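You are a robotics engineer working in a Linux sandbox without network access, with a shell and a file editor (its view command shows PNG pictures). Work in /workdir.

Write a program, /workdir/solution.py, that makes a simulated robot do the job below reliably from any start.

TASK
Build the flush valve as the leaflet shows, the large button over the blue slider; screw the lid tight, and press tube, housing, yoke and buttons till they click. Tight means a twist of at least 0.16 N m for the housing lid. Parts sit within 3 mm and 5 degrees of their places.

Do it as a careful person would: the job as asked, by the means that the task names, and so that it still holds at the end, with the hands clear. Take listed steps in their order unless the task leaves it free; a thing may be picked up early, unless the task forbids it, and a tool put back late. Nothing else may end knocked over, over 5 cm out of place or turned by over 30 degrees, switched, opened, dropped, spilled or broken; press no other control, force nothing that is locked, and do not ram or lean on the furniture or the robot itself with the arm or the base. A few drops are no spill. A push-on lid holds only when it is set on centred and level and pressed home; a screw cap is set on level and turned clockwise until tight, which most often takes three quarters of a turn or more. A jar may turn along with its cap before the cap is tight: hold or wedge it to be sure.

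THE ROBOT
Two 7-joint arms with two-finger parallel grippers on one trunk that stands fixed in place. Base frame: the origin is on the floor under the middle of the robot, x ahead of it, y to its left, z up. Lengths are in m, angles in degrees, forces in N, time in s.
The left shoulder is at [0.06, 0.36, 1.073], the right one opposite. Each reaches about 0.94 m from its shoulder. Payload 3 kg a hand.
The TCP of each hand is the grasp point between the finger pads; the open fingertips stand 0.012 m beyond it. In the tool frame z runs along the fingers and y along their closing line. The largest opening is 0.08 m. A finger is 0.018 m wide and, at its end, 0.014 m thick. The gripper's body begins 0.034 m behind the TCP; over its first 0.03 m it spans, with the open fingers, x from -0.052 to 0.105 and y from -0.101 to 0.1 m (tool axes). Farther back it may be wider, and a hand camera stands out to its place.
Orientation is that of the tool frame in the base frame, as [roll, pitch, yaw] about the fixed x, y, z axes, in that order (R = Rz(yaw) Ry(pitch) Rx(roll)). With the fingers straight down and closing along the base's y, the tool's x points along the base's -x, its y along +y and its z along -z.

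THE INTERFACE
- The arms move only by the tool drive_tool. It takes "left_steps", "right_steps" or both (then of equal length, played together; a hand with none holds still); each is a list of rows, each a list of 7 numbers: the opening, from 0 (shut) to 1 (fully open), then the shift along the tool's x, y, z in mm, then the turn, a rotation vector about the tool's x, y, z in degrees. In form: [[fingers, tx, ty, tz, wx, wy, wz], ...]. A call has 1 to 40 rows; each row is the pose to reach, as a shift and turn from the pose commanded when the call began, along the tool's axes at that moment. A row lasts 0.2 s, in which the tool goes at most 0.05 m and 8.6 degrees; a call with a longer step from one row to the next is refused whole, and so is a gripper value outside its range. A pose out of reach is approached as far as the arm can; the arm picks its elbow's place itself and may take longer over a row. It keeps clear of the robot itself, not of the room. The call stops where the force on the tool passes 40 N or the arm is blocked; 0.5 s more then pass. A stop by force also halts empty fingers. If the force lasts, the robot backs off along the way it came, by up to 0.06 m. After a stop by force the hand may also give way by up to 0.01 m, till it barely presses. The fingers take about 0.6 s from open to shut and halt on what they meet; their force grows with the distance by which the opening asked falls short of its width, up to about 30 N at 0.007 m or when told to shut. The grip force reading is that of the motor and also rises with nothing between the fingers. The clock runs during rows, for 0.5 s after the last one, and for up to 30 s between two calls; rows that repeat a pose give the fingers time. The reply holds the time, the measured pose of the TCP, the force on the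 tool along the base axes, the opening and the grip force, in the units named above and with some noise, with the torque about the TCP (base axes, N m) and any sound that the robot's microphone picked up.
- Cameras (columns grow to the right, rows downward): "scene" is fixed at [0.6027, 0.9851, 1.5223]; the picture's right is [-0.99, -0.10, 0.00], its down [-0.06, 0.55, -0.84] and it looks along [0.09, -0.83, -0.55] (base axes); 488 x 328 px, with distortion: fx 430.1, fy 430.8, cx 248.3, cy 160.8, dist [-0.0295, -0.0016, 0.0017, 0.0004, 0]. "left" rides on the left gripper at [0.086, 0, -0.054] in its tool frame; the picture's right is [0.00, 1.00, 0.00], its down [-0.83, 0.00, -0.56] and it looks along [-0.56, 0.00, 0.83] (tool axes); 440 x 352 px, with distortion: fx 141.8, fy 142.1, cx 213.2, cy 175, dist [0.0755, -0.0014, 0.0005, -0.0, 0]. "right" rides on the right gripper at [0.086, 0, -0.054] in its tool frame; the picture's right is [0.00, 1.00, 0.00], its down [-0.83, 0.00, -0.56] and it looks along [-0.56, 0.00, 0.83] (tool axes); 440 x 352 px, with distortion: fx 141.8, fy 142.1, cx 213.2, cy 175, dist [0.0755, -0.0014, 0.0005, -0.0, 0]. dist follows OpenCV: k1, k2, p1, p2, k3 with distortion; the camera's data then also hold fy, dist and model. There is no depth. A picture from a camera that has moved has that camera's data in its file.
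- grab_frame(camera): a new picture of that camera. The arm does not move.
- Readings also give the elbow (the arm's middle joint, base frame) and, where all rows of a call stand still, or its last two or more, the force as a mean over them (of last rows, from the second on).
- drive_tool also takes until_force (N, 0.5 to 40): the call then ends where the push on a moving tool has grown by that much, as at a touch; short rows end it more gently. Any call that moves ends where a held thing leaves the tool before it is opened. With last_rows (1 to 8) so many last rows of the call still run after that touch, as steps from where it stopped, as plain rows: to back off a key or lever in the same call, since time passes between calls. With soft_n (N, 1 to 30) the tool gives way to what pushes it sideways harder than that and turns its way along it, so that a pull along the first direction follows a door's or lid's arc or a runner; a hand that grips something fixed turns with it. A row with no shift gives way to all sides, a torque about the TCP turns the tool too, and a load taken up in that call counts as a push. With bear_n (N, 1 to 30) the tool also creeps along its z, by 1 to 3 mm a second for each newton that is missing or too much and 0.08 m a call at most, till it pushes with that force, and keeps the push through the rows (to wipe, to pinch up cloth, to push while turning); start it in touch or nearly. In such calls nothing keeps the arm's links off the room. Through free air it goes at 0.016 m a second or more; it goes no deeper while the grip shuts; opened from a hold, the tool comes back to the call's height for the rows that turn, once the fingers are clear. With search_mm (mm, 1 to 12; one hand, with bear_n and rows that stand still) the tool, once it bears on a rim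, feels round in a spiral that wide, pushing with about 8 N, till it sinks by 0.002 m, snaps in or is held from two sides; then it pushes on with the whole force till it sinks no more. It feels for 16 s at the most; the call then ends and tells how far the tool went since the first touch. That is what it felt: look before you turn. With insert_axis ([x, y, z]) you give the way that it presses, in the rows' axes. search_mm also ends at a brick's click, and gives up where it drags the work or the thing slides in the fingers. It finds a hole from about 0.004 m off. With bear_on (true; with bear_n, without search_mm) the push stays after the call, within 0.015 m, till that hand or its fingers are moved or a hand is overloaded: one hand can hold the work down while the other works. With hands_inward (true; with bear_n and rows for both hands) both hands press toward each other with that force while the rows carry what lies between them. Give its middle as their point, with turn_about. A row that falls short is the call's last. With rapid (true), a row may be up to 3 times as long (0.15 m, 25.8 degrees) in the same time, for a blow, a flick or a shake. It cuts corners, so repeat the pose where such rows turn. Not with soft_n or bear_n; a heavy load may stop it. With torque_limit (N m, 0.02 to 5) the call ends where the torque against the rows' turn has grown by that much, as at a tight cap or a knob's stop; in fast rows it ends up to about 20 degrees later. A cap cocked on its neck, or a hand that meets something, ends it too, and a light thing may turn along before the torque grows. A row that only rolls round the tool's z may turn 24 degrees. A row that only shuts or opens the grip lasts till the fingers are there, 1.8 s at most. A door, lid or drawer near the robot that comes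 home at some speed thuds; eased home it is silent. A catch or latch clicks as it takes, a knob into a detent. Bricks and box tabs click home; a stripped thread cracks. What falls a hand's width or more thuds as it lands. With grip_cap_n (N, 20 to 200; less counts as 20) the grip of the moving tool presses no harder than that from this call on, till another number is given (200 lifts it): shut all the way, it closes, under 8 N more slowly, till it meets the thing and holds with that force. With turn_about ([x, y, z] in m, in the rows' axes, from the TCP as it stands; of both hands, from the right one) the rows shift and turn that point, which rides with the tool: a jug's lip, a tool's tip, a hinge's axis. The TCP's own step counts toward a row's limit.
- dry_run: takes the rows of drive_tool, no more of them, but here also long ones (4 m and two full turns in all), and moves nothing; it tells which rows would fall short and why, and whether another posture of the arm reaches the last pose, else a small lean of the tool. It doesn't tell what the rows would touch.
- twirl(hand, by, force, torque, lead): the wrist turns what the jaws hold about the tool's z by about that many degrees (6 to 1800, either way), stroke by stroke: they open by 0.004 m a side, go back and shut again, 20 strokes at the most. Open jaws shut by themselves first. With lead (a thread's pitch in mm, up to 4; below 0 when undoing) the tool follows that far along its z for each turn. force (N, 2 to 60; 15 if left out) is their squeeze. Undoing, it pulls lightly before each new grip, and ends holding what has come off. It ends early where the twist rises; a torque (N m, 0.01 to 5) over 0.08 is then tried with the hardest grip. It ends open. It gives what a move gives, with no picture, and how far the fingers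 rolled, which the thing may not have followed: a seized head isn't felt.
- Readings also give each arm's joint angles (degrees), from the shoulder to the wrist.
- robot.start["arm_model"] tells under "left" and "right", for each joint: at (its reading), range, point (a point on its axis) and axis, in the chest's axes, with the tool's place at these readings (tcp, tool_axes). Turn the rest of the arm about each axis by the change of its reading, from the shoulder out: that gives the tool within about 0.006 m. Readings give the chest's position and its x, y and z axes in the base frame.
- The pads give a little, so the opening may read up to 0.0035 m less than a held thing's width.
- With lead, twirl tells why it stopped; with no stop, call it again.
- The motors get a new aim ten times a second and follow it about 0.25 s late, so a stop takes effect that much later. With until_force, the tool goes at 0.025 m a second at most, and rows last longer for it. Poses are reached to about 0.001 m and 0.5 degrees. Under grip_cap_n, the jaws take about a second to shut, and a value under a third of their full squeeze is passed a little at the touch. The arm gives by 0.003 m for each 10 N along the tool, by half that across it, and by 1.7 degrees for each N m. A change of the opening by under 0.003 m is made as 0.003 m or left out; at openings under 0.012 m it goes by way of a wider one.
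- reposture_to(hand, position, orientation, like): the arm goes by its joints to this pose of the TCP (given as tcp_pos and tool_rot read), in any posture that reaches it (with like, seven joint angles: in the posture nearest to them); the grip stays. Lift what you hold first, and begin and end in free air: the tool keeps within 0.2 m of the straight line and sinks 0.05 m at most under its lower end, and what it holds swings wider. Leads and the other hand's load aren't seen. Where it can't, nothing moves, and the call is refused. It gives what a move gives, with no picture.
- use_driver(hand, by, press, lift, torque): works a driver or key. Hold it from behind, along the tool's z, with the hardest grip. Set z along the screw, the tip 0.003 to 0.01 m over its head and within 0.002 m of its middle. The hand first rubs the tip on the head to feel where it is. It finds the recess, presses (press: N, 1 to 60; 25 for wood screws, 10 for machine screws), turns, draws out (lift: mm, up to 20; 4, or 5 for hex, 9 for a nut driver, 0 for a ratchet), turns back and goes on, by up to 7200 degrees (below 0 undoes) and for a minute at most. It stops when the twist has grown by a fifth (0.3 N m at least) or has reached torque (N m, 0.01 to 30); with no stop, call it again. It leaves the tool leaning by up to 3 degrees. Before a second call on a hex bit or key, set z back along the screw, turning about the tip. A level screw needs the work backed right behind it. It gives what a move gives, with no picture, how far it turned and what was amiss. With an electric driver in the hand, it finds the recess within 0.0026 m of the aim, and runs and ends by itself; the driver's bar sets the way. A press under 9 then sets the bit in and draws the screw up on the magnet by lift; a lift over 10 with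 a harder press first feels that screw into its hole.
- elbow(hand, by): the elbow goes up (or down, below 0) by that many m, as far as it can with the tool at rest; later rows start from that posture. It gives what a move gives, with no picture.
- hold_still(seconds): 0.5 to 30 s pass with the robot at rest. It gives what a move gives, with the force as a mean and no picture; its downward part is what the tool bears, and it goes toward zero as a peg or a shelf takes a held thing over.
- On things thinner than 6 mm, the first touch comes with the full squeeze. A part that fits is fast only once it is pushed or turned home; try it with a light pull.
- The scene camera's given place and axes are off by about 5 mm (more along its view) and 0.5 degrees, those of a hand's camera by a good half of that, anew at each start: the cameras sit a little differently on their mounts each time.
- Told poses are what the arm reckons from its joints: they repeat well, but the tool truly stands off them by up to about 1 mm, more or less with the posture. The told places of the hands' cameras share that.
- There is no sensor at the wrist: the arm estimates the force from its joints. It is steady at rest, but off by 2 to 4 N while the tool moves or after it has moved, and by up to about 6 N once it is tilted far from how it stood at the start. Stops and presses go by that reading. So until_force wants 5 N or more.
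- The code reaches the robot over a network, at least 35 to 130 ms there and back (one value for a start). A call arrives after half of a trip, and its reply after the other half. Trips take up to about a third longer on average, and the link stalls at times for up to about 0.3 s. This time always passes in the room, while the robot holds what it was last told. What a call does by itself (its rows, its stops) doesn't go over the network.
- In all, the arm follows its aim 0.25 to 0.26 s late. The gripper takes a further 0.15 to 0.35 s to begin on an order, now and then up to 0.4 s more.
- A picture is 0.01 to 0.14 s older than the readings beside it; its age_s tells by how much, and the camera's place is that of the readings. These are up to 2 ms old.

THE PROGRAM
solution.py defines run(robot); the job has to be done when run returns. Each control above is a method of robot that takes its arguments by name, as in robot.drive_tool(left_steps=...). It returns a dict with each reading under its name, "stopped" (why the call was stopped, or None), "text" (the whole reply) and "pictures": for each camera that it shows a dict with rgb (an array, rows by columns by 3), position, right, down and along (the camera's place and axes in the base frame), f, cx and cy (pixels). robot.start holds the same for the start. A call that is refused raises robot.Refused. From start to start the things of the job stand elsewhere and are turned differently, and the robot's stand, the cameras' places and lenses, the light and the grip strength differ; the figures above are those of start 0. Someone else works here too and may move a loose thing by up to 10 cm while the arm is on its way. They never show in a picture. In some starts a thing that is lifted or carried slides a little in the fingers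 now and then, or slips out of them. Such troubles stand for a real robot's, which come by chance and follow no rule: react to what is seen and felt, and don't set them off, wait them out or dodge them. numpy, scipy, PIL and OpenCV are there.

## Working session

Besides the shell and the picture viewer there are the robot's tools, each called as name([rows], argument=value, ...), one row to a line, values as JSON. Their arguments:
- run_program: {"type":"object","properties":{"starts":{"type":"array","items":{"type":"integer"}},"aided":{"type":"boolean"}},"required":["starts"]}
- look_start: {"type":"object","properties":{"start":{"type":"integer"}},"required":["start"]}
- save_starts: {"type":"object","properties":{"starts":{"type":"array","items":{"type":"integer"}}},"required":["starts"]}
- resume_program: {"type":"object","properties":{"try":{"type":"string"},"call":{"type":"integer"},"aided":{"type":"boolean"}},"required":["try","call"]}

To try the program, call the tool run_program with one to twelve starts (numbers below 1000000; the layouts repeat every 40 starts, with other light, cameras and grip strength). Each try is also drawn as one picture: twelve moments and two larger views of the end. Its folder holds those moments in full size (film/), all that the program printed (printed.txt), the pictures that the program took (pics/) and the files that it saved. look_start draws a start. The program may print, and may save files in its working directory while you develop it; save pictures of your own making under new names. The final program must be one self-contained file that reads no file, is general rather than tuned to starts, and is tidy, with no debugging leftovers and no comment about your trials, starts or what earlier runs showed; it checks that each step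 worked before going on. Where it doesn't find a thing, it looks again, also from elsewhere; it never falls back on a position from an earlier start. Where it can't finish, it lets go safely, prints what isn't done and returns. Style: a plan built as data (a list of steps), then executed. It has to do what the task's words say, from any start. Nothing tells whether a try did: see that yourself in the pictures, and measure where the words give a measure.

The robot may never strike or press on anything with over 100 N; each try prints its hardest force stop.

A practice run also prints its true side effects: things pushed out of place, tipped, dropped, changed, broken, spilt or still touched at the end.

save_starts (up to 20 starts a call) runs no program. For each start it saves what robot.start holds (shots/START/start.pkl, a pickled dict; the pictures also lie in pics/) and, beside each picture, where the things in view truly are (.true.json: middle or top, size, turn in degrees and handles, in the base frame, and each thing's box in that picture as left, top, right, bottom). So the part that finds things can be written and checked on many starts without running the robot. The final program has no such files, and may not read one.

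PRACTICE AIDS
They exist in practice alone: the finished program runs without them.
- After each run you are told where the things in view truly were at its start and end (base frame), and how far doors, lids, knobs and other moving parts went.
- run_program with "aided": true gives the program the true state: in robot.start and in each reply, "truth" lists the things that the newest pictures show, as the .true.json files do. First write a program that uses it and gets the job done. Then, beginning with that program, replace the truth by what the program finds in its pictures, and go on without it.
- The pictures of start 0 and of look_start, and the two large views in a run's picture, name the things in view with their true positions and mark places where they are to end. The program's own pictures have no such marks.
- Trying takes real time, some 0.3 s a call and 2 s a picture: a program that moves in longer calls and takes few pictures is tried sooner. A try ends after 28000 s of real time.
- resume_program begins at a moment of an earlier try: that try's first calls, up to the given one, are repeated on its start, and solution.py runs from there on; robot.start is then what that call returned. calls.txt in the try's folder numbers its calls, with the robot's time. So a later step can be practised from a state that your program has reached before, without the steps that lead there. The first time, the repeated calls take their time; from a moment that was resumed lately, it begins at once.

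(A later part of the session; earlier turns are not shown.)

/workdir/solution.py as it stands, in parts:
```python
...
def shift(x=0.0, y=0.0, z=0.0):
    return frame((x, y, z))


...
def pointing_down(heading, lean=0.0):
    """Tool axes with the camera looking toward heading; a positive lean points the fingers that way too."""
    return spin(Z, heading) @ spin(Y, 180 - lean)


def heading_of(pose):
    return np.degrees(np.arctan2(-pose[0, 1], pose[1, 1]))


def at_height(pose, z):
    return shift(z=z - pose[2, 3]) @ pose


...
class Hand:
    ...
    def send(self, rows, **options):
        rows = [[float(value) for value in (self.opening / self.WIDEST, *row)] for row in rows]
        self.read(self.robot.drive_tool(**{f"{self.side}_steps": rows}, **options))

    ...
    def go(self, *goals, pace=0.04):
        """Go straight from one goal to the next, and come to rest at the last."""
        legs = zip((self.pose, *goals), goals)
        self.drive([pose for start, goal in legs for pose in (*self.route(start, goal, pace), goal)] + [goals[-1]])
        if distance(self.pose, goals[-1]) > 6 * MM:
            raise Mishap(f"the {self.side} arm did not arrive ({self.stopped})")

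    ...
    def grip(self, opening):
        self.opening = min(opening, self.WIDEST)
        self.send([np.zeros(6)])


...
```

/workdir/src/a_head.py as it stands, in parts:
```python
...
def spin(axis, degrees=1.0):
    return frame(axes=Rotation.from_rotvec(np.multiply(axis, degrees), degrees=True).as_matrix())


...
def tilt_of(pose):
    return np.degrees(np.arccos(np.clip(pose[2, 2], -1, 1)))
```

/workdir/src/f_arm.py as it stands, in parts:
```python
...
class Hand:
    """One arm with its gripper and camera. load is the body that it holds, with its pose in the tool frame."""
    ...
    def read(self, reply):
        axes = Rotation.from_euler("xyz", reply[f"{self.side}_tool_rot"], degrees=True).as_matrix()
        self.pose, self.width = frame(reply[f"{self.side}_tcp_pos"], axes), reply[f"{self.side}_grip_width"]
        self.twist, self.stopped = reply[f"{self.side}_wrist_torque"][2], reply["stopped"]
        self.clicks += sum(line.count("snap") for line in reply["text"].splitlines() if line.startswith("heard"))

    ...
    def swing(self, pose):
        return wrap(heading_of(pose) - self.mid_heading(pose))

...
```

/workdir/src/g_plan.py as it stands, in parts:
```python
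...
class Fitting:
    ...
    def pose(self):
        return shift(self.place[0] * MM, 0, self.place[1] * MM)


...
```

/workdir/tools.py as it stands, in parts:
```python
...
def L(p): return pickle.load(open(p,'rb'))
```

```bash
cd /workdir; grep -v '^   #' runs/019_start42/trace.txt | cut -c1-190
```

```text
SURVEY  cpu0
  fit0 v27x12 stand..post #2 at[0.7777, -0.3618, 0.748] -102.1 moved[-2.1, -1.1, 0.0][0.0, 0.0, -0.1] sup[0.68, 0.89, 0.81, 0.86] err[1.7, -1.8, -0.1] yaw-0 tilt0
  fit0 v27x12 seat at[0.6873, -0.0665, 0.74] -89.9 moved[1.3, -0.5, 0.0][0.0, 0.0, 5.1] sup[0.75] err[0.3, -0.5, 0.2] yaw-1 tilt0
  fit0 v27x12 housing at[0.6887, 0.056, 0.74] -88.5 moved[0.7, -2.0, 0.0][0.0, 0.0, 1.5] sup[0.74] err[0.7, -0.0, -0.4] yaw1 tilt0
  fit0 v27x12 yoke at[0.5978, -0.4337, 0.74] -87.2 moved[1.8, 0.3, 0.0][0.0, 0.0, -3.2] sup[0.71] err[-0.2, -1.7, 0.4] yaw-0 tilt0
  fit0 v27x12 lid at[0.8074, 0.1839, 0.74] -90.0 moved[1.4, 1.9, 0.0][0.0, 0.0, 0.0] sup[0.87] err[-0.6, 0.9, -0.6] yaw20 tilt0
  fit0 v27x12 float at[0.6899, 0.1912, 0.74] -90.0 moved[-0.1, 1.2, 0.0][0.0, 0.0, 0.0] sup[0.82] err[-0.1, 0.2, -0.5] yaw-16 tilt0
  fit0 v27x12 seal at[0.6059, 0.0495, 0.74] -90.0 moved[-2.1, -0.5, 0.0][0.0, 0.0, 0.0] sup[0.82] err[-0.1, -0.5, -0.5] yaw-33 tilt0
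  fit0 v27x12 blue slider at[0.6951, -0.1676, 0.74] -71.2 moved[-0.9, 0.4, 0.0][0.0, 0.0, -11.2] sup[0.85] err[1.1, -1.6, -0.2] yaw-1 tilt0
  fit0 v27x12 green slider at[0.6096, -0.2034, 0.74] -71.3 moved[1.6, 0.6, 0.0][0.0, 0.0, 3.7] sup[0.95] err[0.6, -1.4, -0.2] yaw-0 tilt0
  fit0 v27x12 large button at[0.7726, -0.1132, 0.74] -66.3 moved[-1.4, -1.2, 0.0][0.0, 0.0, -6.3] sup[0.82] err[0.6, -1.2, -0.0] yaw1 tilt0
  fit0 v27x12 small button at[0.6449, -0.3263, 0.74] -86.9 moved[2.9, 1.7, 0.0][0.0, 0.0, 3.1] sup[0.92] err[0.9, -1.3, -0.0] yaw0 tilt0
  cam [1.2, 1.0, 4.4] [-0.26, 0.02, 0.01]
MAKE_ROOM  cpu21
TAKE blue slider right cost 3.4 lean 0 cpu22
  fit1 v29x1 blue slider at[0.6958, -0.1677, 0.74] -70.6 moved[0.7, -0.2, 0.0][0.0, 0.0, 0.6] sup[0.96] err[1.8, -1.7, -0.2] yaw-1 tilt0
  fit2 v31x1 blue slider at[0.696, -0.1679, 0.74] -70.7 moved[0.1, -0.2, 0.0][0.0, 0.0, -0.1] sup[0.94] err[2.0, -1.9, -0.2] yaw-1 tilt0
  fit3 v35x1 blue slider at[0.6961, -0.1683, 0.74] -70.7 moved[0.2, -0.3, 0.0][0.0, 0.1, -0.0] sup[0.67] err[1.1, -2.3, -0.2] yaw-1 tilt1
SET_DOWN   cpu22
  fit4 v38x1 blue slider at[0.66, -0.259, 0.7607] -74.8 moved[0.1, 0.2, 0.0][0.0, 0.6, -0.0] sup[0.69] err[1.1, -2.0, -0.5] yaw-1 tilt0
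INSPECT  cpu23
  fit5 v48x3 seat at[0.6878, -0.0669, 0.74] -89.6 moved[0.6, -0.4, 0.0][0.0, 0.0, 0.2] sup[0.73] err[0.8, -0.9, 0.2] yaw-1 tilt0
  cam [0.9, 0.3, 4.5] [-0.38, 0.07, 0.02]
TAKE seal right cost 1.9 lean 8 cpu23
  fit6 v51x1 seal at[0.6068, 0.0491, 0.74] -90.0 moved[0.9, -0.5, 0.0][0.0, 0.0, 0.0] sup[0.88] err[0.8, -0.9, -0.5] yaw-33 tilt0
  fit7 v53x1 seal at[0.607, 0.0492, 0.74] -90.0 moved[0.3, 0.1, 0.0][0.0, 0.0, 0.0] sup[0.87] err[1.0, -0.8, -0.5] yaw-33 tilt0
  fit8 v57x1 seal at[0.6069, 0.0494, 0.7399] -90.1 moved[0.0, 0.1, -0.1][-0.4, -0.4, 0.0] sup[0.5] err[1.0, -0.6, -0.6] yaw-33 tilt0
INSERT seal cpu24
  fit9 v60x1 seal at[0.6884, -0.0672, 0.7914] -89.4 moved[0.1, 0.1, -0.2][-0.3, -0.3, 0.0] sup[0.53] err[1.4, -1.1, -0.1] yaw-33 tilt0
  fit10 v60x1 seat at[0.6879, -0.0664, 0.74] -89.6 moved[0.1, 0.4, 0.0][0.0, 0.0, 0.0] sup[0.73] err[0.9, -0.4, 0.2] yaw-1 tilt0
VERIFY seal cpu24
  fit11 v73x3 seat..seal at[0.688, -0.0668, 0.774] -89.7 moved[0.2, 0.0, 0.0][0.0, 0.0, -0.0] sup[0.74, 0.73] err[1.0, -0.8, -0.5] yaw-33 tilt0
  fit12 v73x3 seat at[0.6878, -0.0667, 0.74] -89.6 moved[-0.2, 0.2, 0.0][0.0, 0.0, 0.1] sup[0.76] err[0.8, -1.7, 0.2] yaw0 tilt0
  fit12 v73x3 seal at[0.6884, -0.0672, 0.7741] -89.7 moved[0.4, -0.4, 0.1][-0.0, -0.2, 0.0] sup[0.84] err[1.4, -1.2, -0.4] yaw-33 tilt0
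  cam [0.8, 0.1, 4.7] [-0.4, 0.08, 0.03]
TAKE tube right cost 0.0 lean 0 cpu24
  fit13 v77x1 stand..post #2 at[0.7765, -0.3611, 0.748] -102.4 moved[-0.9, 0.6, 0.0][0.0, 0.0, -0.3] sup[0.42, 0.86, 0.9, 0.9] err[0.5, -1.1, -0.1] yaw-0 tilt0
  fit14 v79x1 stand..post #2 at[0.7765, -0.3612, 0.748] -102.6 moved[0.2, -0.2, 0.0][0.0, 0.0, -0.2] sup[0.6, 0.85, 0.81, 0.0] err[0.5, -1.2, -0.1] yaw-1 tilt0
  fit15 v83x1 tube at[0.8025, -0.2476, 0.756] -102.7 moved[0.1, 0.2, -0.0][-0.2, 0.3, 0.0] sup[0.75] err[0.7, -0.9, -0.0] yaw0 tilt1
INSERT tube cpu25
  fit16 v86x1 tube at[0.6887, -0.0667, 0.7973] -89.8 moved[0.3, 0.2, -0.2][-0.0, 0.2, 0.0] sup[0.63] err[0.8, -1.0, -0.7] yaw0 tilt0
  fit17 v86x1 seat..seal at[0.6887, -0.0672, 0.774] -89.9 moved[0.3, 0.0, 0.0][0.0, 0.0, -0.3] sup[0.74, 0.78] err[1.7, -1.2, -0.5] yaw-33 tilt0
VERIFY tube cpu25
  fit18 v99x3 seat..tube at[0.6892, -0.068, 0.778] -90.1 moved[0.8, -0.8, 0.0][0.0, 0.0, -0.5] sup[0.79, 0.76, 0.78] err[1.2, -1.0, 0.0] yaw-0 tilt0
  fit19 v99x3 seat..seal at[0.6893, -0.0681, 0.774] -90.0 moved[0.1, -0.1, 0.0][0.0, 0.0, 0.1] sup[0.83, 0.74] err[1.3, -1.1, -0.5] yaw-35 tilt0
  fit19 v99x3 tube at[0.6892, -0.0681, 0.7771] -90.1 moved[0.0, -0.1, -0.9][0.1, -0.1, -0.0] sup[0.85] err[1.1, -1.0, -0.9] yaw-0 tilt0
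  cam [0.8, 0.2, 4.7] [-0.39, 0.08, 0.03]
TAKE float right cost 2.0 lean 16 cpu26
  fit20 v101x1 float at[0.6917, 0.1902, 0.74] -90.0 moved[1.8, -1.0, 0.0][0.0, 0.0, 0.0] sup[0.91] err[1.7, -0.8, -0.5] yaw-16 tilt0
  fit21 v103x1 float at[0.692, 0.1906, 0.74] -90.0 moved[0.3, 0.4, 0.0][0.0, 0.0, 0.0] sup[0.83] err[2.0, -0.4, -0.5] yaw-16 tilt0
  fit22 v107x1 float at[0.6912, 0.1906, 0.7398] -90.0 moved[-0.2, -0.5, -0.2][-0.5, -0.5, 0.0] sup[0.73] err[1.3, -0.2, -0.7] yaw-16 tilt0
INSERT float cpu26
  fit23 v110x1 float at[0.6896, -0.0686, 0.8808] -104.9 moved[0.0, -0.2, -0.2][-0.2, -0.2, -0.0] sup[0.93] err[1.7, -1.6, -1.7] yaw-16 tilt1
  fit24 v110x1 seat..tube at[0.6896, -0.068, 0.778] -90.2 moved[0.4, 0.2, 0.0][0.0, 0.0, -0.0] sup[0.81, 0.82, 0.87] err[1.6, -1.0, 0.0] yaw-0 tilt0
VERIFY float cpu26
  fit25 v120x3 seat..float at[0.6892, -0.0679, 0.796] -105.3 moved[0.0, 0.2, 0.0][0.0, 0.0, -0.2] sup[0.78, 0.8, 0.75, 0.84] err[1.2, -0.9, -0.5] yaw-15 tilt0
  fit26 v120x3 seat..tube at[0.6892, -0.0678, 0.778] -89.9 moved[-0.0, 0.2, 0.0][0.0, 0.0, 0.4] sup[0.78, 0.82, 0.76] err[1.2, -0.8, 0.0] yaw0 tilt0
  fit26 v120x3 float at[0.6894, -0.0685, 0.7951] -105.3 moved[0.1, -0.6, -0.9][0.2, -0.0, 0.0] sup[0.87] err[1.3, -1.5, -1.4] yaw-15 tilt0
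  cam [0.8, 0.2, 4.7] [-0.37, 0.08, 0.03]
TAKE housing right cost 0.3 lean 0 cpu27
  fit27 v122x1 housing at[0.6895, 0.0557, 0.74] -89.1 moved[0.8, -0.2, 0.0][0.0, 0.0, -0.7] sup[0.8] err[1.5, -0.3, -0.4] yaw-0 tilt0
  fit28 v124x1 housing at[0.6893, 0.056, 0.74] -89.1 moved[-0.2, 0.3, 0.0][0.0, 0.0, 0.1] sup[0.76] err[1.3, -0.0, -0.4] yaw-0 tilt0
  fit29 v128x1 housing at[0.6894, 0.0562, 0.7407] -89.1 moved[0.5, 0.7, 0.7][0.2, 0.1, 0.0] sup[0.67] err[0.4, -0.7, 0.3] yaw-0 tilt0
INSERT housing cpu27
  fit30 v131x1 housing at[0.6893, -0.0683, 0.8825] -89.5 moved[0.2, -0.3, 0.5][0.3, -0.3, 0.0] sup[0.66] err[0.9, 0.0, 0.1] yaw0 tilt0
  fit31 v131x1 seat..float at[0.6892, -0.0686, 0.796] -105.4 moved[-0.2, -0.0, 0.0][0.0, 0.0, -0.1] sup[0.85, 0.85, 0.2, 0.85] err[1.2, -1.6, -0.5] yaw-15 tilt0
VERIFY housing cpu28
  fit32 v147x3 seat..housing at[0.6912, -0.0672, 0.774] -90.3 moved[2.6, 0.0, 0.0][0.0, 0.0, -0.5] sup[0.86, 0.0, 0.58, 0.16, 0.72] err[1.2, -1.2, -0.3] yaw-0 tilt0
  fit33 v147x3 seat..float at[0.6918, -0.0686, 0.796] -104.6 moved[-0.1, -0.1, 0.0][0.0, 0.0, 1.3] sup[0.87, 0.0, 0.61, 0.05] err[1.8, -1.6, -0.5] yaw-14 tilt0
  fit33 v147x3 housing at[0.6914, -0.0671, 0.7736] -90.3 moved[0.1, 0.0, -0.4][0.1, 0.0, -0.1] sup[0.74] err[1.3, -1.1, -0.7] yaw-0 tilt0
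  cam [0.8, 0.4, 4.8] [-0.32, 0.08, 0.03]
TAKE lid left cost 3.5 lean 0 cpu29
  fit34 v151x1 lid at[0.807, 0.1828, 0.74] -90.0 moved[-0.4, -1.1, 0.0][0.0, 0.0, 0.0] sup[0.89] err[-1.0, -0.2, -0.6] yaw20 tilt0
  fit35 v153x1 lid at[0.8073, 0.1826, 0.74] -90.0 moved[0.3, -0.3, 0.0][0.0, 0.0, 0.0] sup[0.75] err[-0.7, -0.4, -0.6] yaw20 tilt0
  fit36 v157x1 lid at[0.8082, 0.1826, 0.7409] -90.1 moved[0.2, -0.4, 0.9][0.5, -0.9, -0.0] sup[0.77] err[0.1, -0.3, -0.7] yaw20 tilt0
SET_DOWN   cpu29
  fit37 v160x1 lid at[0.6791, 0.1101, 0.7613] -104.7 moved[-0.2, 0.0, 0.2][-0.1, 0.1, 0.0] sup[0.76] err[0.2, 0.1, -0.3] yaw19 tilt1
TAKE lid right cost 0.3 lean 0 cpu29
  fit38 v167x1 lid at[0.6826, 0.1098, 0.74] -104.7 moved[2.6, 0.5, 0.0][0.0, 0.0, 0.0] sup[0.93] err[1.6, -0.2, -0.6] yaw19 tilt0
  fit39 v169x1 lid at[0.6825, 0.1101, 0.74] -104.7 moved[-0.1, 0.2, 0.0][0.0, 0.0, 0.0] sup[0.74] err[1.5, 0.1, -0.6] yaw19 tilt0
  fit40 v173x1 lid at[0.6827, 0.1101, 0.7405] -104.9 moved[0.4, -0.1, 0.5][0.3, 0.5, -0.0] sup[0.71] err[1.7, 0.1, -0.1] yaw19 tilt0
INSERT lid cpu30
  fit41 v176x1 lid at[0.6916, -0.0675, 0.8814] -120.1 moved[0.0, -0.0, -0.4][-0.2, -0.3, 0.0] sup[0.75] err[2.6, -0.5, -0.2] yaw19 tilt1
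  fit42 v176x1 seat..housing at[0.6917, -0.0669, 0.774] -90.3 moved[0.4, 0.2, 0.0][0.0, 0.0, 0.1] sup[0.81, 0.0, 0.13, 0.14, 0.75] err[1.7, -0.9, -0.3] yaw-0 tilt0
VERIFY lid cpu30
  fit43 v187x3 seat..lid at[0.6903, -0.0681, 0.861] -120.1 moved[-1.1, -0.9, 0.0][0.0, 0.0, 0.3] sup[0.86, 0.0, 0.55, 0.23, 0.69, 0.56] err[1.3, -1.1, -0.6] yaw20 tilt0
  fit44 v187x3 seat..housing at[0.6903, -0.0681, 0.774] -90.1 moved[-0.0, 0.0, 0.0][0.0, 0.0, 0.0] sup[0.87, 0.0, 0.62, 0.3, 0.68] err[1.3, -1.1, -0.4] yaw-0 tilt0
  fit44 v187x3 lid at[0.6903, -0.0679, 0.8622] -120.1 moved[0.0, 0.2, 1.2][0.0, 0.4, -0.0] sup[0.7] err[1.3, -0.9, 0.6] yaw20 tilt0
  cam [0.7, 0.4, 4.9] [-0.31, 0.09, 0.04]
TIGHTEN  cpu31
  fit45 v197x1 seat..lid at[0.6934, -0.0666, 0.8589] -122.8 moved[3.0, 1.3, 0.0][0.0, 0.0, -2.7] sup[0.88, 0.0, 0.56, 0.0, 0.75, 0.52] err[1.4, -0.6, -0.7] yaw-93 tilt0
  fit46 v207x1 seat..lid at[0.6965, -0.0649, 0.8568] -126.0 moved[3.1, 1.7, 0.0][0.0, 0.0, -3.2] sup[0.84, 0.0, 0.63, 0.0, 0.78, 0.46] err[1.5, 0.1, -0.8] yaw153 tilt0
!!MISHAP the right arm did not arrive (None)
TIGHTEN  cpu32
!!MISHAP the right arm did not arrive (None)
TIGHTEN  cpu32
!!MISHAP the right arm did not arrive (None)
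TIGHTEN  cpu32
!!MISHAP the right arm did not arrive (None)
TIGHTEN  cpu32
!!MISHAP the right arm did not arrive (None)
FINISH  cpu32
```

```bash
cd /workdir; sed -n '/^TIGHTEN/,$p' runs/019_start42/trace.txt | grep '^   #' | head -52 | sed 's/the commanded.*//' | cut -c1-190
```

```text
   #188 t350 r n3  p[0.6901, -0.0684, 0.9056] F[1.4, -1.7, -1.9] Tz0.16 w0.0726 q7 -180  
   #189 t352 r n3  p[0.69, -0.0682, 0.9055] F[-0.9, -0.2, -0.8] Tz0.06 w0.0726 q7 -199  
   #190 t353 r n5  p[0.6902, -0.068, 0.8762] F[-0.7, -0.4, 0.5] Tz0.18 w0.0726 q7 -200  
   #191 t355 r n1  p[0.6902, -0.0679, 0.8764] F[-0.8, -0.1, 0.3] Tz0.22 w0.0566 q7 -200  
   #192 t356 r n3 {'bear_n': 20, 'bear_on': True} p[0.6909, -0.0675, 0.8765] F[-6.0, -2.2, 19.4] Tz0.15 w0.0566 q7 -201  
   #193 t364 r n34 {'bear_n': 20, 'bear_on': True, 'torque_limit': 0.17} p[0.6918, -0.066, 0.8747] F[-0.5, 2.9, 18.6] Tz0.03 w0.0566 q7 35  
   #194 t365 r n2  p[0.6918, -0.0662, 0.8748] F[1.6, 1.9, 8.3] Tz0.0 w0.0566 q7 35  
   #195 t366 r n1  p[0.6917, -0.066, 0.8747] F[1.0, -1.4, -0.8] Tz-0.08 w0.0726 q7 35  
   #196 t368 r n4  p[0.6902, -0.0683, 0.8995] F[1.5, -0.5, -0.8] Tz0.07 w0.0726 q7 35  
   #198 t369 r n3  p[0.6938, -0.0669, 0.9041] F[-0.4, 0.4, -1.0] Tz0.15 w0.0726 q7 35  
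   #199 t373 r n14  p[0.6938, -0.0666, 0.9039] F[0.0, -1.7, -0.8] Tz0.19 w0.0726 q7 -201  
   #200 t375 r n5  p[0.6935, -0.0666, 0.8741] F[-1.5, 0.9, -1.4] Tz0.18 w0.0726 q7 -202  
   #201 t376 r n1  p[0.6934, -0.0665, 0.8742] F[0.0, -0.2, -0.9] Tz0.17 w0.057 q7 -202  
   #202 t378 r n3 {'bear_n': 20, 'bear_on': True} p[0.694, -0.0662, 0.8741] F[-4.3, -2.1, 18.4] Tz0.12 w0.057 q7 -202  
   #203 t385 r n34 {'bear_n': 20, 'bear_on': True, 'torque_limit': 0.17} p[0.6946, -0.0642, 0.872] F[0.8, 2.8, 19.7] Tz0.07 w0.0566 q7 34  
   #204 t386 r n2  p[0.6945, -0.0649, 0.8723] F[1.5, 2.6, 9.9] Tz0.08 w0.0566 q7 34  
   #205 t388 r n1  p[0.6944, -0.0647, 0.8723] F[1.4, -1.5, -0.3] Tz0.06 w0.0726 q7 34  
   #206 t389 r n4  p[0.6938, -0.0666, 0.897] F[0.9, 0.4, -0.9] Tz-0.15 w0.0726 q7 34  
   #208 t391 r n3  p[0.6958, -0.0651, 0.9017] F[-2.0, -0.8, -0.5] Tz0.09 w0.0726 q7 35  
   #209 t394 r n14  p[0.6965, -0.065, 0.9014] F[0.3, -1.4, -0.9] Tz0.06 w0.0726 q7 -202  
   #210 t396 r n5  p[0.6964, -0.0647, 0.8719] F[-0.3, -0.3, -0.5] Tz-0.04 w0.0726 q7 -204  
   #211 t398 r n1  p[0.6964, -0.0647, 0.872] F[-0.8, -0.5, -0.7] Tz-0.01 w0.057 q7 -204  
   #212 t399 r n3 {'bear_n': 20, 'bear_on': True} p[0.6974, -0.0642, 0.8717] F[-4.4, -0.9, 17.8] Tz0.08 w0.057 q7 -204  
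   #213 t408 r n34 {'bear_n': 20, 'bear_on': True, 'torque_limit': 0.17} p[0.6978, -0.0618, 0.8691] F[-0.7, 3.4, 21.2] Tz0.21 w0.057 q7 35  
   #214 t410 r n2  p[0.6971, -0.0627, 0.8693] F[0.1, 2.6, 10.2] Tz0.0 w0.057 q7 35  
   #215 t411 r n1  p[0.697, -0.0626, 0.8692] F[0.1, 0.6, -1.3] Tz-0.07 w0.073 q7 35  
   #216 t412 r n4  p[0.6964, -0.0652, 0.8936] F[-0.3, -0.2, -0.6] Tz0.11 w0.073 q7 35  
   #217 t414 r n3  p[0.6964, -0.0647, 0.902] F[0.0, -0.1, -0.8] Tz0.14 w0.073 q7 35  
   #218 t417 r n14  p[0.6967, -0.0643, 0.9021] F[0.0, -0.4, 0.7] Tz0.12 w0.073 q7 -203  
   #219 t419 r n6  p[0.6966, -0.0646, 0.8714] F[0.3, -2.0, 0.1] Tz0.14 w0.073 q7 -204  
   #220 t420 r n1  p[0.6957, -0.0653, 0.8715] F[0.0, -1.1, -0.7] Tz0.07 w0.057 q7 -205  
   #221 t422 r n3 {'bear_n': 20, 'bear_on': True} p[0.6973, -0.0645, 0.8713] F[-3.1, -1.4, 18.8] Tz0.18 w0.057 q7 -205  
   #222 t429 r n34 {'bear_n': 20, 'bear_on': True, 'torque_limit': 0.17} p[0.6986, -0.0675, 0.8694] F[-2.8, -0.8, 1.8] Tz0.27 w0.057 q7 34  stopped in row 34 (right hand): the torque grew by
   #223 t431 r n5 {'bear_n': 30, 'bear_on': True} p[0.6994, -0.0674, 0.8694] F[-7.6, -2.8, 30.3] Tz0.23 w0.057 q7 42  
   #224 t432 r n5 {'bear_n': 30, 'bear_on': True} p[0.6996, -0.0673, 0.8694] F[-8.3, -2.7, 30.8] Tz0.17 w0.057 q7 50  
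   #225 t434 r n5 {'bear_n': 30, 'bear_on': True} p[0.7002, -0.0668, 0.8691] F[-5.4, -0.5, 29.5] Tz0.0 w0.057 q7 58  
   #226 t436 r n5 {'bear_n': 30, 'bear_on': True} p[0.6999, -0.067, 0.8691] F[-6.2, -2.3, 30.3] Tz0.18 w0.057 q7 66  
   #227 t437 r n2  p[0.6998, -0.067, 0.8691] F[-3.3, -1.2, 18.9] Tz0.18 w0.057 q7 66  
   #228 t438 r n1  p[0.6997, -0.0669, 0.8691] F[-0.8, -0.4, -1.9] Tz0.01 w0.072 q7 66  
   #229 t440 r n4  p[0.6993, -0.0679, 0.8879] F[0.5, -0.4, -1.0] Tz0.13 w0.072 q7 66  
   #230 t441 r n3  p[0.6968, -0.0646, 0.9022] F[1.4, -1.7, -1.9] Tz0.15 w0.072 q7 66  
   #231 t445 r n15  p[0.6961, -0.064, 0.9022] F[0.2, 0.1, -0.7] Tz-0.06 w0.072 q7 -203  
   #232 t447 r n6  p[0.6968, -0.0652, 0.8717] F[-0.7, 0.3, -2.1] Tz0.05 w0.072 q7 -204  
   #233 t448 r n1  p[0.6969, -0.0655, 0.8717] F[0.3, -0.8, -2.3] Tz0.11 w0.0566 q7 -204  
   #234 t450 r n3 {'bear_n': 20, 'bear_on': True} p[0.6978, -0.0652, 0.8715] F[-5.0, -3.8, 19.4] Tz0.0 w0.0566 q7 -204  
   #235 t451 r n34 {'bear_n': 20, 'bear_on': True, 'torque_limit': 0.17} p[0.6978, -0.0639, 0.8713] F[-1.4, 1.3, 1.8] Tz0.16 w0.0566 q7 -186  stopped in row 4 (right hand): the torque grew b
   #236 t452 r n5 {'bear_n': 30, 'bear_on': True} p[0.7, -0.0632, 0.8699] F[-6.6, -1.1, 28.5] Tz0.06 w0.0566 q7 -179  
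   #237 t454 r n5 {'bear_n': 30, 'bear_on': True} p[0.7, -0.063, 0.8699] F[-5.5, -1.0, 29.4] Tz0.31 w0.0566 q7 -172  
   #238 t456 r n5 {'bear_n': 30, 'bear_on': True} p[0.7003, -0.0624, 0.8699] F[-0.3, -0.6, 29.1] Tz0.28 w0.0566 q7 -164  
   #239 t457 r n5 {'bear_n': 30, 'bear_on': True} p[0.7005, -0.0621, 0.8698] F[-6.0, 0.4, 32.4] Tz0.22 w0.0566 q7 -157  
   #240 t458 r n2  p[0.7003, -0.0622, 0.8698] F[2.9, 1.5, 17.5] Tz0.09 w0.0566 q7 -156  
   #241 t460 r n1  p[0.7003, -0.0625, 0.8698] F[-0.3, -0.7, -0.8] Tz0.1 w0.0726 q7 -156  
```

```bash
cd /workdir; sed -n '/^TIGHTEN/,$p' runs/019_start42/trace.txt | grep '^   #' | sed -n '53,60p' | sed 's/the commanded.*//' | cut -c1-190; python3 - <<'E'
from dev import *
R=L('runs/019_start42/rec.pkl')
class R0: start=R['start']
h=Hand(R0,'right')
for i,(n,kw,rep) in enumerate(R['calls']):
    if 'right_steps' in kw and (i%6==0 or 240<i<246):
        h.read(rep); q=rep['right_joint angles']; m=-45-h.swing(h.pose)
        print(i+1,h.pose[:3,3].round(2),'lean %.0f'%tilt_of(h.pose@spin(Y,180)),'swing %.0f off %.0f'%(h.swing(h.pose),q[6]-m),np.round(q).astype(int).tolist(),rep['right_elbow'])
E
```

```text
   #242 t462 r n4  p[0.6983, -0.064, 0.8885] F[0.2, -0.5, 0.3] Tz0.18 w0.0726 q7 -156  
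   #243 t463 r n3  p[0.6963, -0.0653, 0.901] F[0.4, -0.8, -1.4] Tz-0.01 w0.0726 q7 -155  
   #244 t464 r n5  p[0.6969, -0.0649, 0.9017] F[-0.9, -1.5, -2.1] Tz0.13 w0.0726 q7 -204  
   #245 t466 r n5  p[0.696, -0.0648, 0.872] F[-1.9, 1.1, -0.2] Tz0.07 w0.0726 q7 -205  
   #246 t468 r n1  p[0.6962, -0.065, 0.872] F[-0.3, 1.4, -1.6] Tz0.06 w0.0566 q7 -205  
   #247 t469 r n3 {'bear_n': 20, 'bear_on': True} p[0.697, -0.0647, 0.872] F[-4.4, -4.1, 20.3] Tz-0.1 w0.0566 q7 -206  
   #248 t470 r n34 {'bear_n': 20, 'bear_on': True, 'torque_limit': 0.17} p[0.6975, -0.0642, 0.8717] F[-1.1, -0.9, -2.7] Tz0.11 w0.0566 q7 -204  stopped in row 2 (right hand): the torque grew
   #249 t472 r n5 {'bear_n': 30, 'bear_on': True} p[0.7004, -0.0619, 0.8714] F[-0.2, -0.2, 28.1] Tz0.33 w0.0563 q7 -197  
1 [ 0.38 -0.4   1.05] lean 0 swing -38 off 2 [-3, -41, -4, 159, -3, 62, -5] [-0.0829, -0.3579, 1.366]
37 [ 0.66 -0.26  0.79] lean 0 swing -129 off 10 [-4, 37, 13, 113, -16, 32, 95] [0.3162, -0.3591, 1.276]
43 [ 0.69 -0.07  0.81] lean 0 swing -120 off 11 [9, 47, 19, 91, -19, 46, 86] [0.336, -0.29, 1.2328]
49 [0.62 0.03 0.86] lean 7 swing -14 off 22 [-2, 46, 42, 100, -37, 43, -10] [0.3319, -0.316, 1.248]
55 [0.61 0.05 0.76] lean 8 swing -36 off 25 [8, 54, 30, 97, -42, 33, 17] [0.3481, -0.277, 1.202]
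61 [ 0.69 -0.07  0.8 ] lean 8 swing -24 off 22 [-6, 50, 34, 97, -37, 37, 1] [0.3502, -0.3443, 1.223]
67 [ 0.69 -0.07  0.81] lean 8 swing -24 off 21 [-6, 49, 34, 97, -36, 37, 0] [0.348, -0.343, 1.227]
85 [ 0.69 -0.07  0.88] lean 1 swing -130 off 10 [8, 40, 20, 92, -18, 51, 95] [0.316, -0.295, 1.2651]
91 [ 0.69 -0.07  0.86] lean 1 swing -130 off 11 [9, 42, 19, 92, -18, 49, 95] [0.3211, -0.2898, 1.256]
109 [ 0.69 -0.07  0.91] lean 16 swing 141 off 36 [-28, 52, 62, 102, -62, 45, -150] [0.3348, -0.424, 1.2369]
115 [ 0.69 -0.07  0.9 ] lean 0 swing 120 off 26 [-19, 54, 58, 89, -49, 65, -139] [0.3489, -0.3841, 1.223]
121 [0.69 0.06 0.91] lean 0 swing -122 off 9 [19, 50, 22, 70, -19, 63, 86] [0.3248, -0.2371, 1.2199]
127 [0.69 0.06 0.81] lean 0 swing -123 off 9 [21, 58, 19, 70, -20, 56, 87] [0.3399, -0.2261, 1.174]
133 [ 0.69 -0.07  0.95] lean 0 swing -114 off 9 [6, 35, 23, 90, -15, 59, 78] [0.297, -0.303, 1.29]
139 [ 0.69 -0.07  0.85] lean 0 swing -115 off 10 [9, 43, 19, 91, -17, 48, 80] [0.3261, -0.29, 1.25]
175 [ 0.69 -0.07  0.9 ] lean 0 swing -40 off -23 [-116, -52, 128, 88, 45, 63, -28] [0.239, -0.136, 1.2289]
181 [ 0.69 -0.07  0.9 ] lean 0 swing -40 off -24 [-115, -52, 127, 89, 45, 63, -28] [0.237, -0.1339, 1.229]
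193 [ 0.69 -0.07  0.87] lean 0 swing -110 off -30 [-108, -66, 113, 87, 63, 70, 35] [0.2239, -0.0959, 1.174]
199 [ 0.69 -0.07  0.9 ] lean 0 swing 140 off -16 [-126, -43, 143, 90, 29, 57, -201] [0.255, -0.1741, 1.258]
205 [ 0.69 -0.06  0.87] lean 1 swing -110 off -31 [-108, -67, 112, 87, 65, 71, 34] [0.225, -0.0938, 1.168]
211 [ 0.7  -0.06  0.87] lean 0 swing 140 off -19 [-125, -48, 141, 88, 34, 56, -204] [0.2601, -0.161, 1.237]
217 [ 0.7  -0.06  0.9 ] lean 0 swing -110 off -30 [-107, -66, 109, 85, 64, 75, 35] [0.2239, -0.097, 1.1761]
223 [ 0.7  -0.07  0.87] lean 0 swing -118 off -30 [-108, -70, 110, 85, 67, 73, 42] [0.2301, -0.0939, 1.156]
229 [ 0.7  -0.07  0.89] lean 0 swing -142 off -31 [-107, -70, 107, 85, 67, 75, 66] [0.225, -0.092, 1.16]
235 [ 0.7  -0.06  0.87] lean 0 swing 120 off -21 [-121, -51, 136, 88, 40, 58, -186] [0.255, -0.1482, 1.2282]
241 [ 0.7  -0.06  0.87] lean 1 swing 88 off -23 [-118, -54, 131, 87, 45, 59, -156] [0.2489, -0.1361, 1.2169]
242 [ 0.7  -0.06  0.89] lean 1 swing 88 off -23 [-117, -52, 130, 87, 44, 61, -156] [0.246, -0.1389, 1.225]
243 [ 0.7  -0.07  0.9 ] lean 0 swing 88 off -22 [-117, -51, 129, 88, 43, 62, -155] [0.242, -0.1401, 1.2311]
244 [ 0.7  -0.06  0.9 ] lean 0 swing 140 off -19 [-121, -47, 136, 88, 36, 60, -204] [0.2497, -0.1561, 1.244]
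245 [ 0.7  -0.06  0.87] lean 0 swing 140 off -20 [-122, -50, 137, 88, 38, 58, -205] [0.256, -0.1519, 1.231]
246 [ 0.7  -0.06  0.87] lean 0 swing 140 off -20 [-122, -50, 138, 88, 38, 58, -205] [0.256, -0.1519, 1.231]
247 [ 0.7  -0.06  0.87] lean 1 swing 140 off -21 [-122, -50, 138, 88, 38, 57, -206] [0.256, -0.1519, 1.231]
253 [ 0.7  -0.06  0.87] lean 2 swing 107 off -23 [-119, -53, 132, 88, 45, 58, -175] [0.25, -0.139, 1.2199]
259 [ 0.7  -0.07  0.87] lean 0 swing 140 off -21 [-121, -50, 136, 88, 39, 58, -206] [0.254, -0.1491, 1.2291]
265 [ 0.7  -0.06  0.87] lean 2 swing 105 off -24 [-118, -54, 131, 87, 46, 58, -174] [0.2489, -0.134, 1.2131]
```

```bash
cd /workdir; cat src/[a-z]_*.py > solution.py; cat >> solution.py <<'E'

def run(robot):
    st=dict(robot.start)
    class P:
        start={**st,'arm_model':{s:{'point':[[0.06,0.36*k,0]]} for s,k in(('left',1),('right',-1))}}
        def __getattr__(s,n): return getattr(robot,n)
    h=Hand(P(),'right'); h.opening=0.073
    def show(tag,r): h.read(r); print(tag,r['clock'],np.round(r['right_joint angles']).tolist(),r['right_elbow'],r['stopped'])
    h.go(shift(0.700,-0.062,0.96)@pointing_down(heading_of(h.pose)))
    show('elbow',robot.elbow(hand='right',by=0.1))
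    try: show('repost',robot.reposture_to(hand='right',position=[0.70,-0.062,0.97],orientation=[180,0,-20],like=[25,35,0,90,0,55,-150]))
    except robot.Refused as e: print(e)
    show('elbow',robot.elbow(hand='right',by=0.1))
    def truth():
        r=robot.grab_frame(camera='right'); T={t['name']:t for t in r['truth']}
        print('   ',[(n[:9],T[n]['centre'],T[n]['yaw']) for n in('valve housing','housing lid') if n in T]); return T
    def series(tag,n,step,**kw):
        v=[];F=[]
        for i in range(n):
            r=robot.drive_tool(right_steps=[[h.opening/0.08,0,0,0,0,0,step]]*2,**kw); h.read(r); v.append(h.twist); F.append(r['right_wrist_force'])
        print(tag,'mean %.3f sd %.3f'%(np.mean(v[3:]),np.std(v[3:])),np.round(np.mean(F[3:],0),1),v[:6],'z',h.pose[2,3],np.round(r['right_joint angles']).tolist())
    c=truth()['housing lid']['centre']
    tool=shift(c[0]+0.001,c[1]-0.001,0.868)@pointing_down(0); tool=tool@spin(Z,h.swing(tool)-125)
    h.go(at_height(tool,0.91)); series('air',20,2); h.go(tool,pace=0.01); h.grip(0)
    series('30 still',20,0,bear_n=30,bear_on=True); truth()
    series('30 turn',30,2,bear_n=30,bear_on=True); truth()
    series('20 turn',25,2,bear_n=20,bear_on=True); truth()
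    series('10 turn',25,2,bear_n=10,bear_on=True); truth()
    series('3 turn',20,2,bear_n=3,bear_on=True); truth()
    h.grip(0.073); print(h.pose[2,3]); h.send([[0,0,-30,0,0,0]]*3); print(h.pose[2,3])
E
```

```text
(no output)
```

resume_program(try="019_start42", call=243, aided=true)

```text
start 42: the program ran to its end; ended at 625 s after 155 calls; force stops 0; side effects: none; picture: runs/020_start42/film.png
truly, at the start (base frame, m): valve seat middle [0.687, -0.066, 0.761], turned -89.0 degrees; valve seal middle [0.606, 0.05, 0.748], turned -57.0 degrees; ring float middle [0.69, 0.191, 0.757], turned -74.0 degrees; guide post middle [0.788, -0.308, 0.788], turned -102.0 degrees; level slider middle [0.694, -0.166, 0.752], turned -70.0 degrees; guide post middle [0.776, -0.36, 0.788], turned -102.0 degrees; level slider middle [0.609, -0.202, 0.752], turned -71.0 degrees; lift tube middle [0.801, -0.247, 0.804], turned -102.0 degrees; valve housing middle [0.688, 0.056, 0.785], turned -89.0 degrees; housing lid middle [0.808, 0.183, 0.748], turned -110.0 degrees; button yoke middle [0.598, -0.432, 0.752], turned -87.0 degrees; large push button middle [0.772, -0.112, 0.749], turned -67.0 degrees; small push button middle [0.644, -0.325, 0.749], turned -87.0 degrees
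truly, at the end (base frame, m): valve seat middle [0.703, -0.062, 0.761], turned 69.0 degrees; valve seal middle [0.704, -0.062, 0.782], turned 104.0 degrees; ring float middle [0.704, -0.062, 0.813], turned 67.0 degrees; guide post middle [0.788, -0.308, 0.788], turned -102.0 degrees; level slider middle [0.66, -0.257, 0.752], turned -74.0 degrees; guide post middle [0.776, -0.36, 0.788], turned -102.0 degrees; level slider middle [0.609, -0.202, 0.752], turned -71.0 degrees; lift tube middle [0.704, -0.062, 0.826], turned 69.0 degrees; valve housing middle [0.703, -0.062, 0.819], turned 68.0 degrees; housing lid middle [0.703, -0.062, 0.86], turned 18.0 degrees; button yoke middle [0.598, -0.432, 0.752], turned -87.0 degrees; large push button middle [0.772, -0.112, 0.749], turned -67.0 degrees; small push button middle [0.644, -0.325, 0.749], turned -87.0 degrees; post stand middle [0.789, -0.304, 0.754], turned -102.0 degrees; valve leaflet middle [1.004, -0.039, 0.873], turned -83.0 degrees
elbow 466.0 [-142.0, -35.0, 163.0, 86.0, 11.0, 61.0, -139.0] [0.269, -0.226, 1.2851] None
repost 471.6 [27.0, 33.0, -3.0, 86.0, 2.0, 61.0, -136.0] [0.277, -0.2521, 1.2922] None
elbow 472.5 [27.0, 33.0, -3.0, 86.0, 2.0, 61.0, -136.0] [0.2771, -0.253, 1.292] None
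    [('valve hou', [0.701, -0.062, 0.819], -106.0), ('housing l', [0.701, -0.062, 0.86], -143.0)]
air mean 0.082 sd 0.066 [-0.  -0.5 -1.2] [0.17, 0.08, 0.15, 0.08, 0.01, 0.05] z 0.9102 [28.0, 38.0, -4.0, 87.0, 3.0, 55.0, -132.0]
30 still mean 0.114 sd 0.005 [-4.7 -3.1 29.9] [0.02, 0.0, 0.12, 0.11, 0.11, 0.11] z 0.8664 [23.0, 42.0, 3.0, 88.0, -2.0, 49.0, -168.0]
    [('valve hou', [0.703, -0.06, 0.819], -106.0), ('housing l', [0.704, -0.06, 0.86], -143.0)]
30 turn mean 0.377 sd 0.094 [ 0.2 -1.4 29.9] [0.24, 0.27, 0.33, 0.38, 0.28, 0.16] z 0.8641 [30.0, 42.0, -7.0, 88.0, 6.0, 49.0, -114.0]
    [('valve hou', [0.705, -0.059, 0.819], -152.0), ('housing l', [0.705, -0.059, 0.86], 159.0)]
20 turn mean 0.285 sd 0.080 [-0.1 -1.2 19.8] [0.11, 0.36, 0.26, 0.3, 0.46, 0.19] z 0.8641 [37.0, 43.0, -15.0, 88.0, 13.0, 50.0, -68.0]
    [('valve hou', [0.705, -0.059, 0.819], 158.0), ('housing l', [0.705, -0.059, 0.86], 109.0)]
10 turn mean 0.183 sd 0.087 [ 0.9 -0.1 10.2] [0.2, 0.07, 0.2, 0.03, 0.28, 0.07] z 0.8642 [43.0, 44.0, -22.0, 88.0, 20.0, 51.0, -21.0]
    [('valve hou', [0.704, -0.06, 0.819], 108.0), ('housing l', [0.704, -0.06, 0.86], 59.0)]
3 turn mean 0.089 sd 0.110 [ 1.1 -0.5  3.3] [0.24, 0.25, 0.26, 0.06, 0.0, 0.14] z 0.8642 [48.0, 46.0, -28.0, 87.0, 25.0, 53.0, 17.0]
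    [('valve hou', [0.703, -0.062, 0.819], 68.0), ('housing l', [0.703, -0.062, 0.86], 18.0)]
0.8626
0.8927
```

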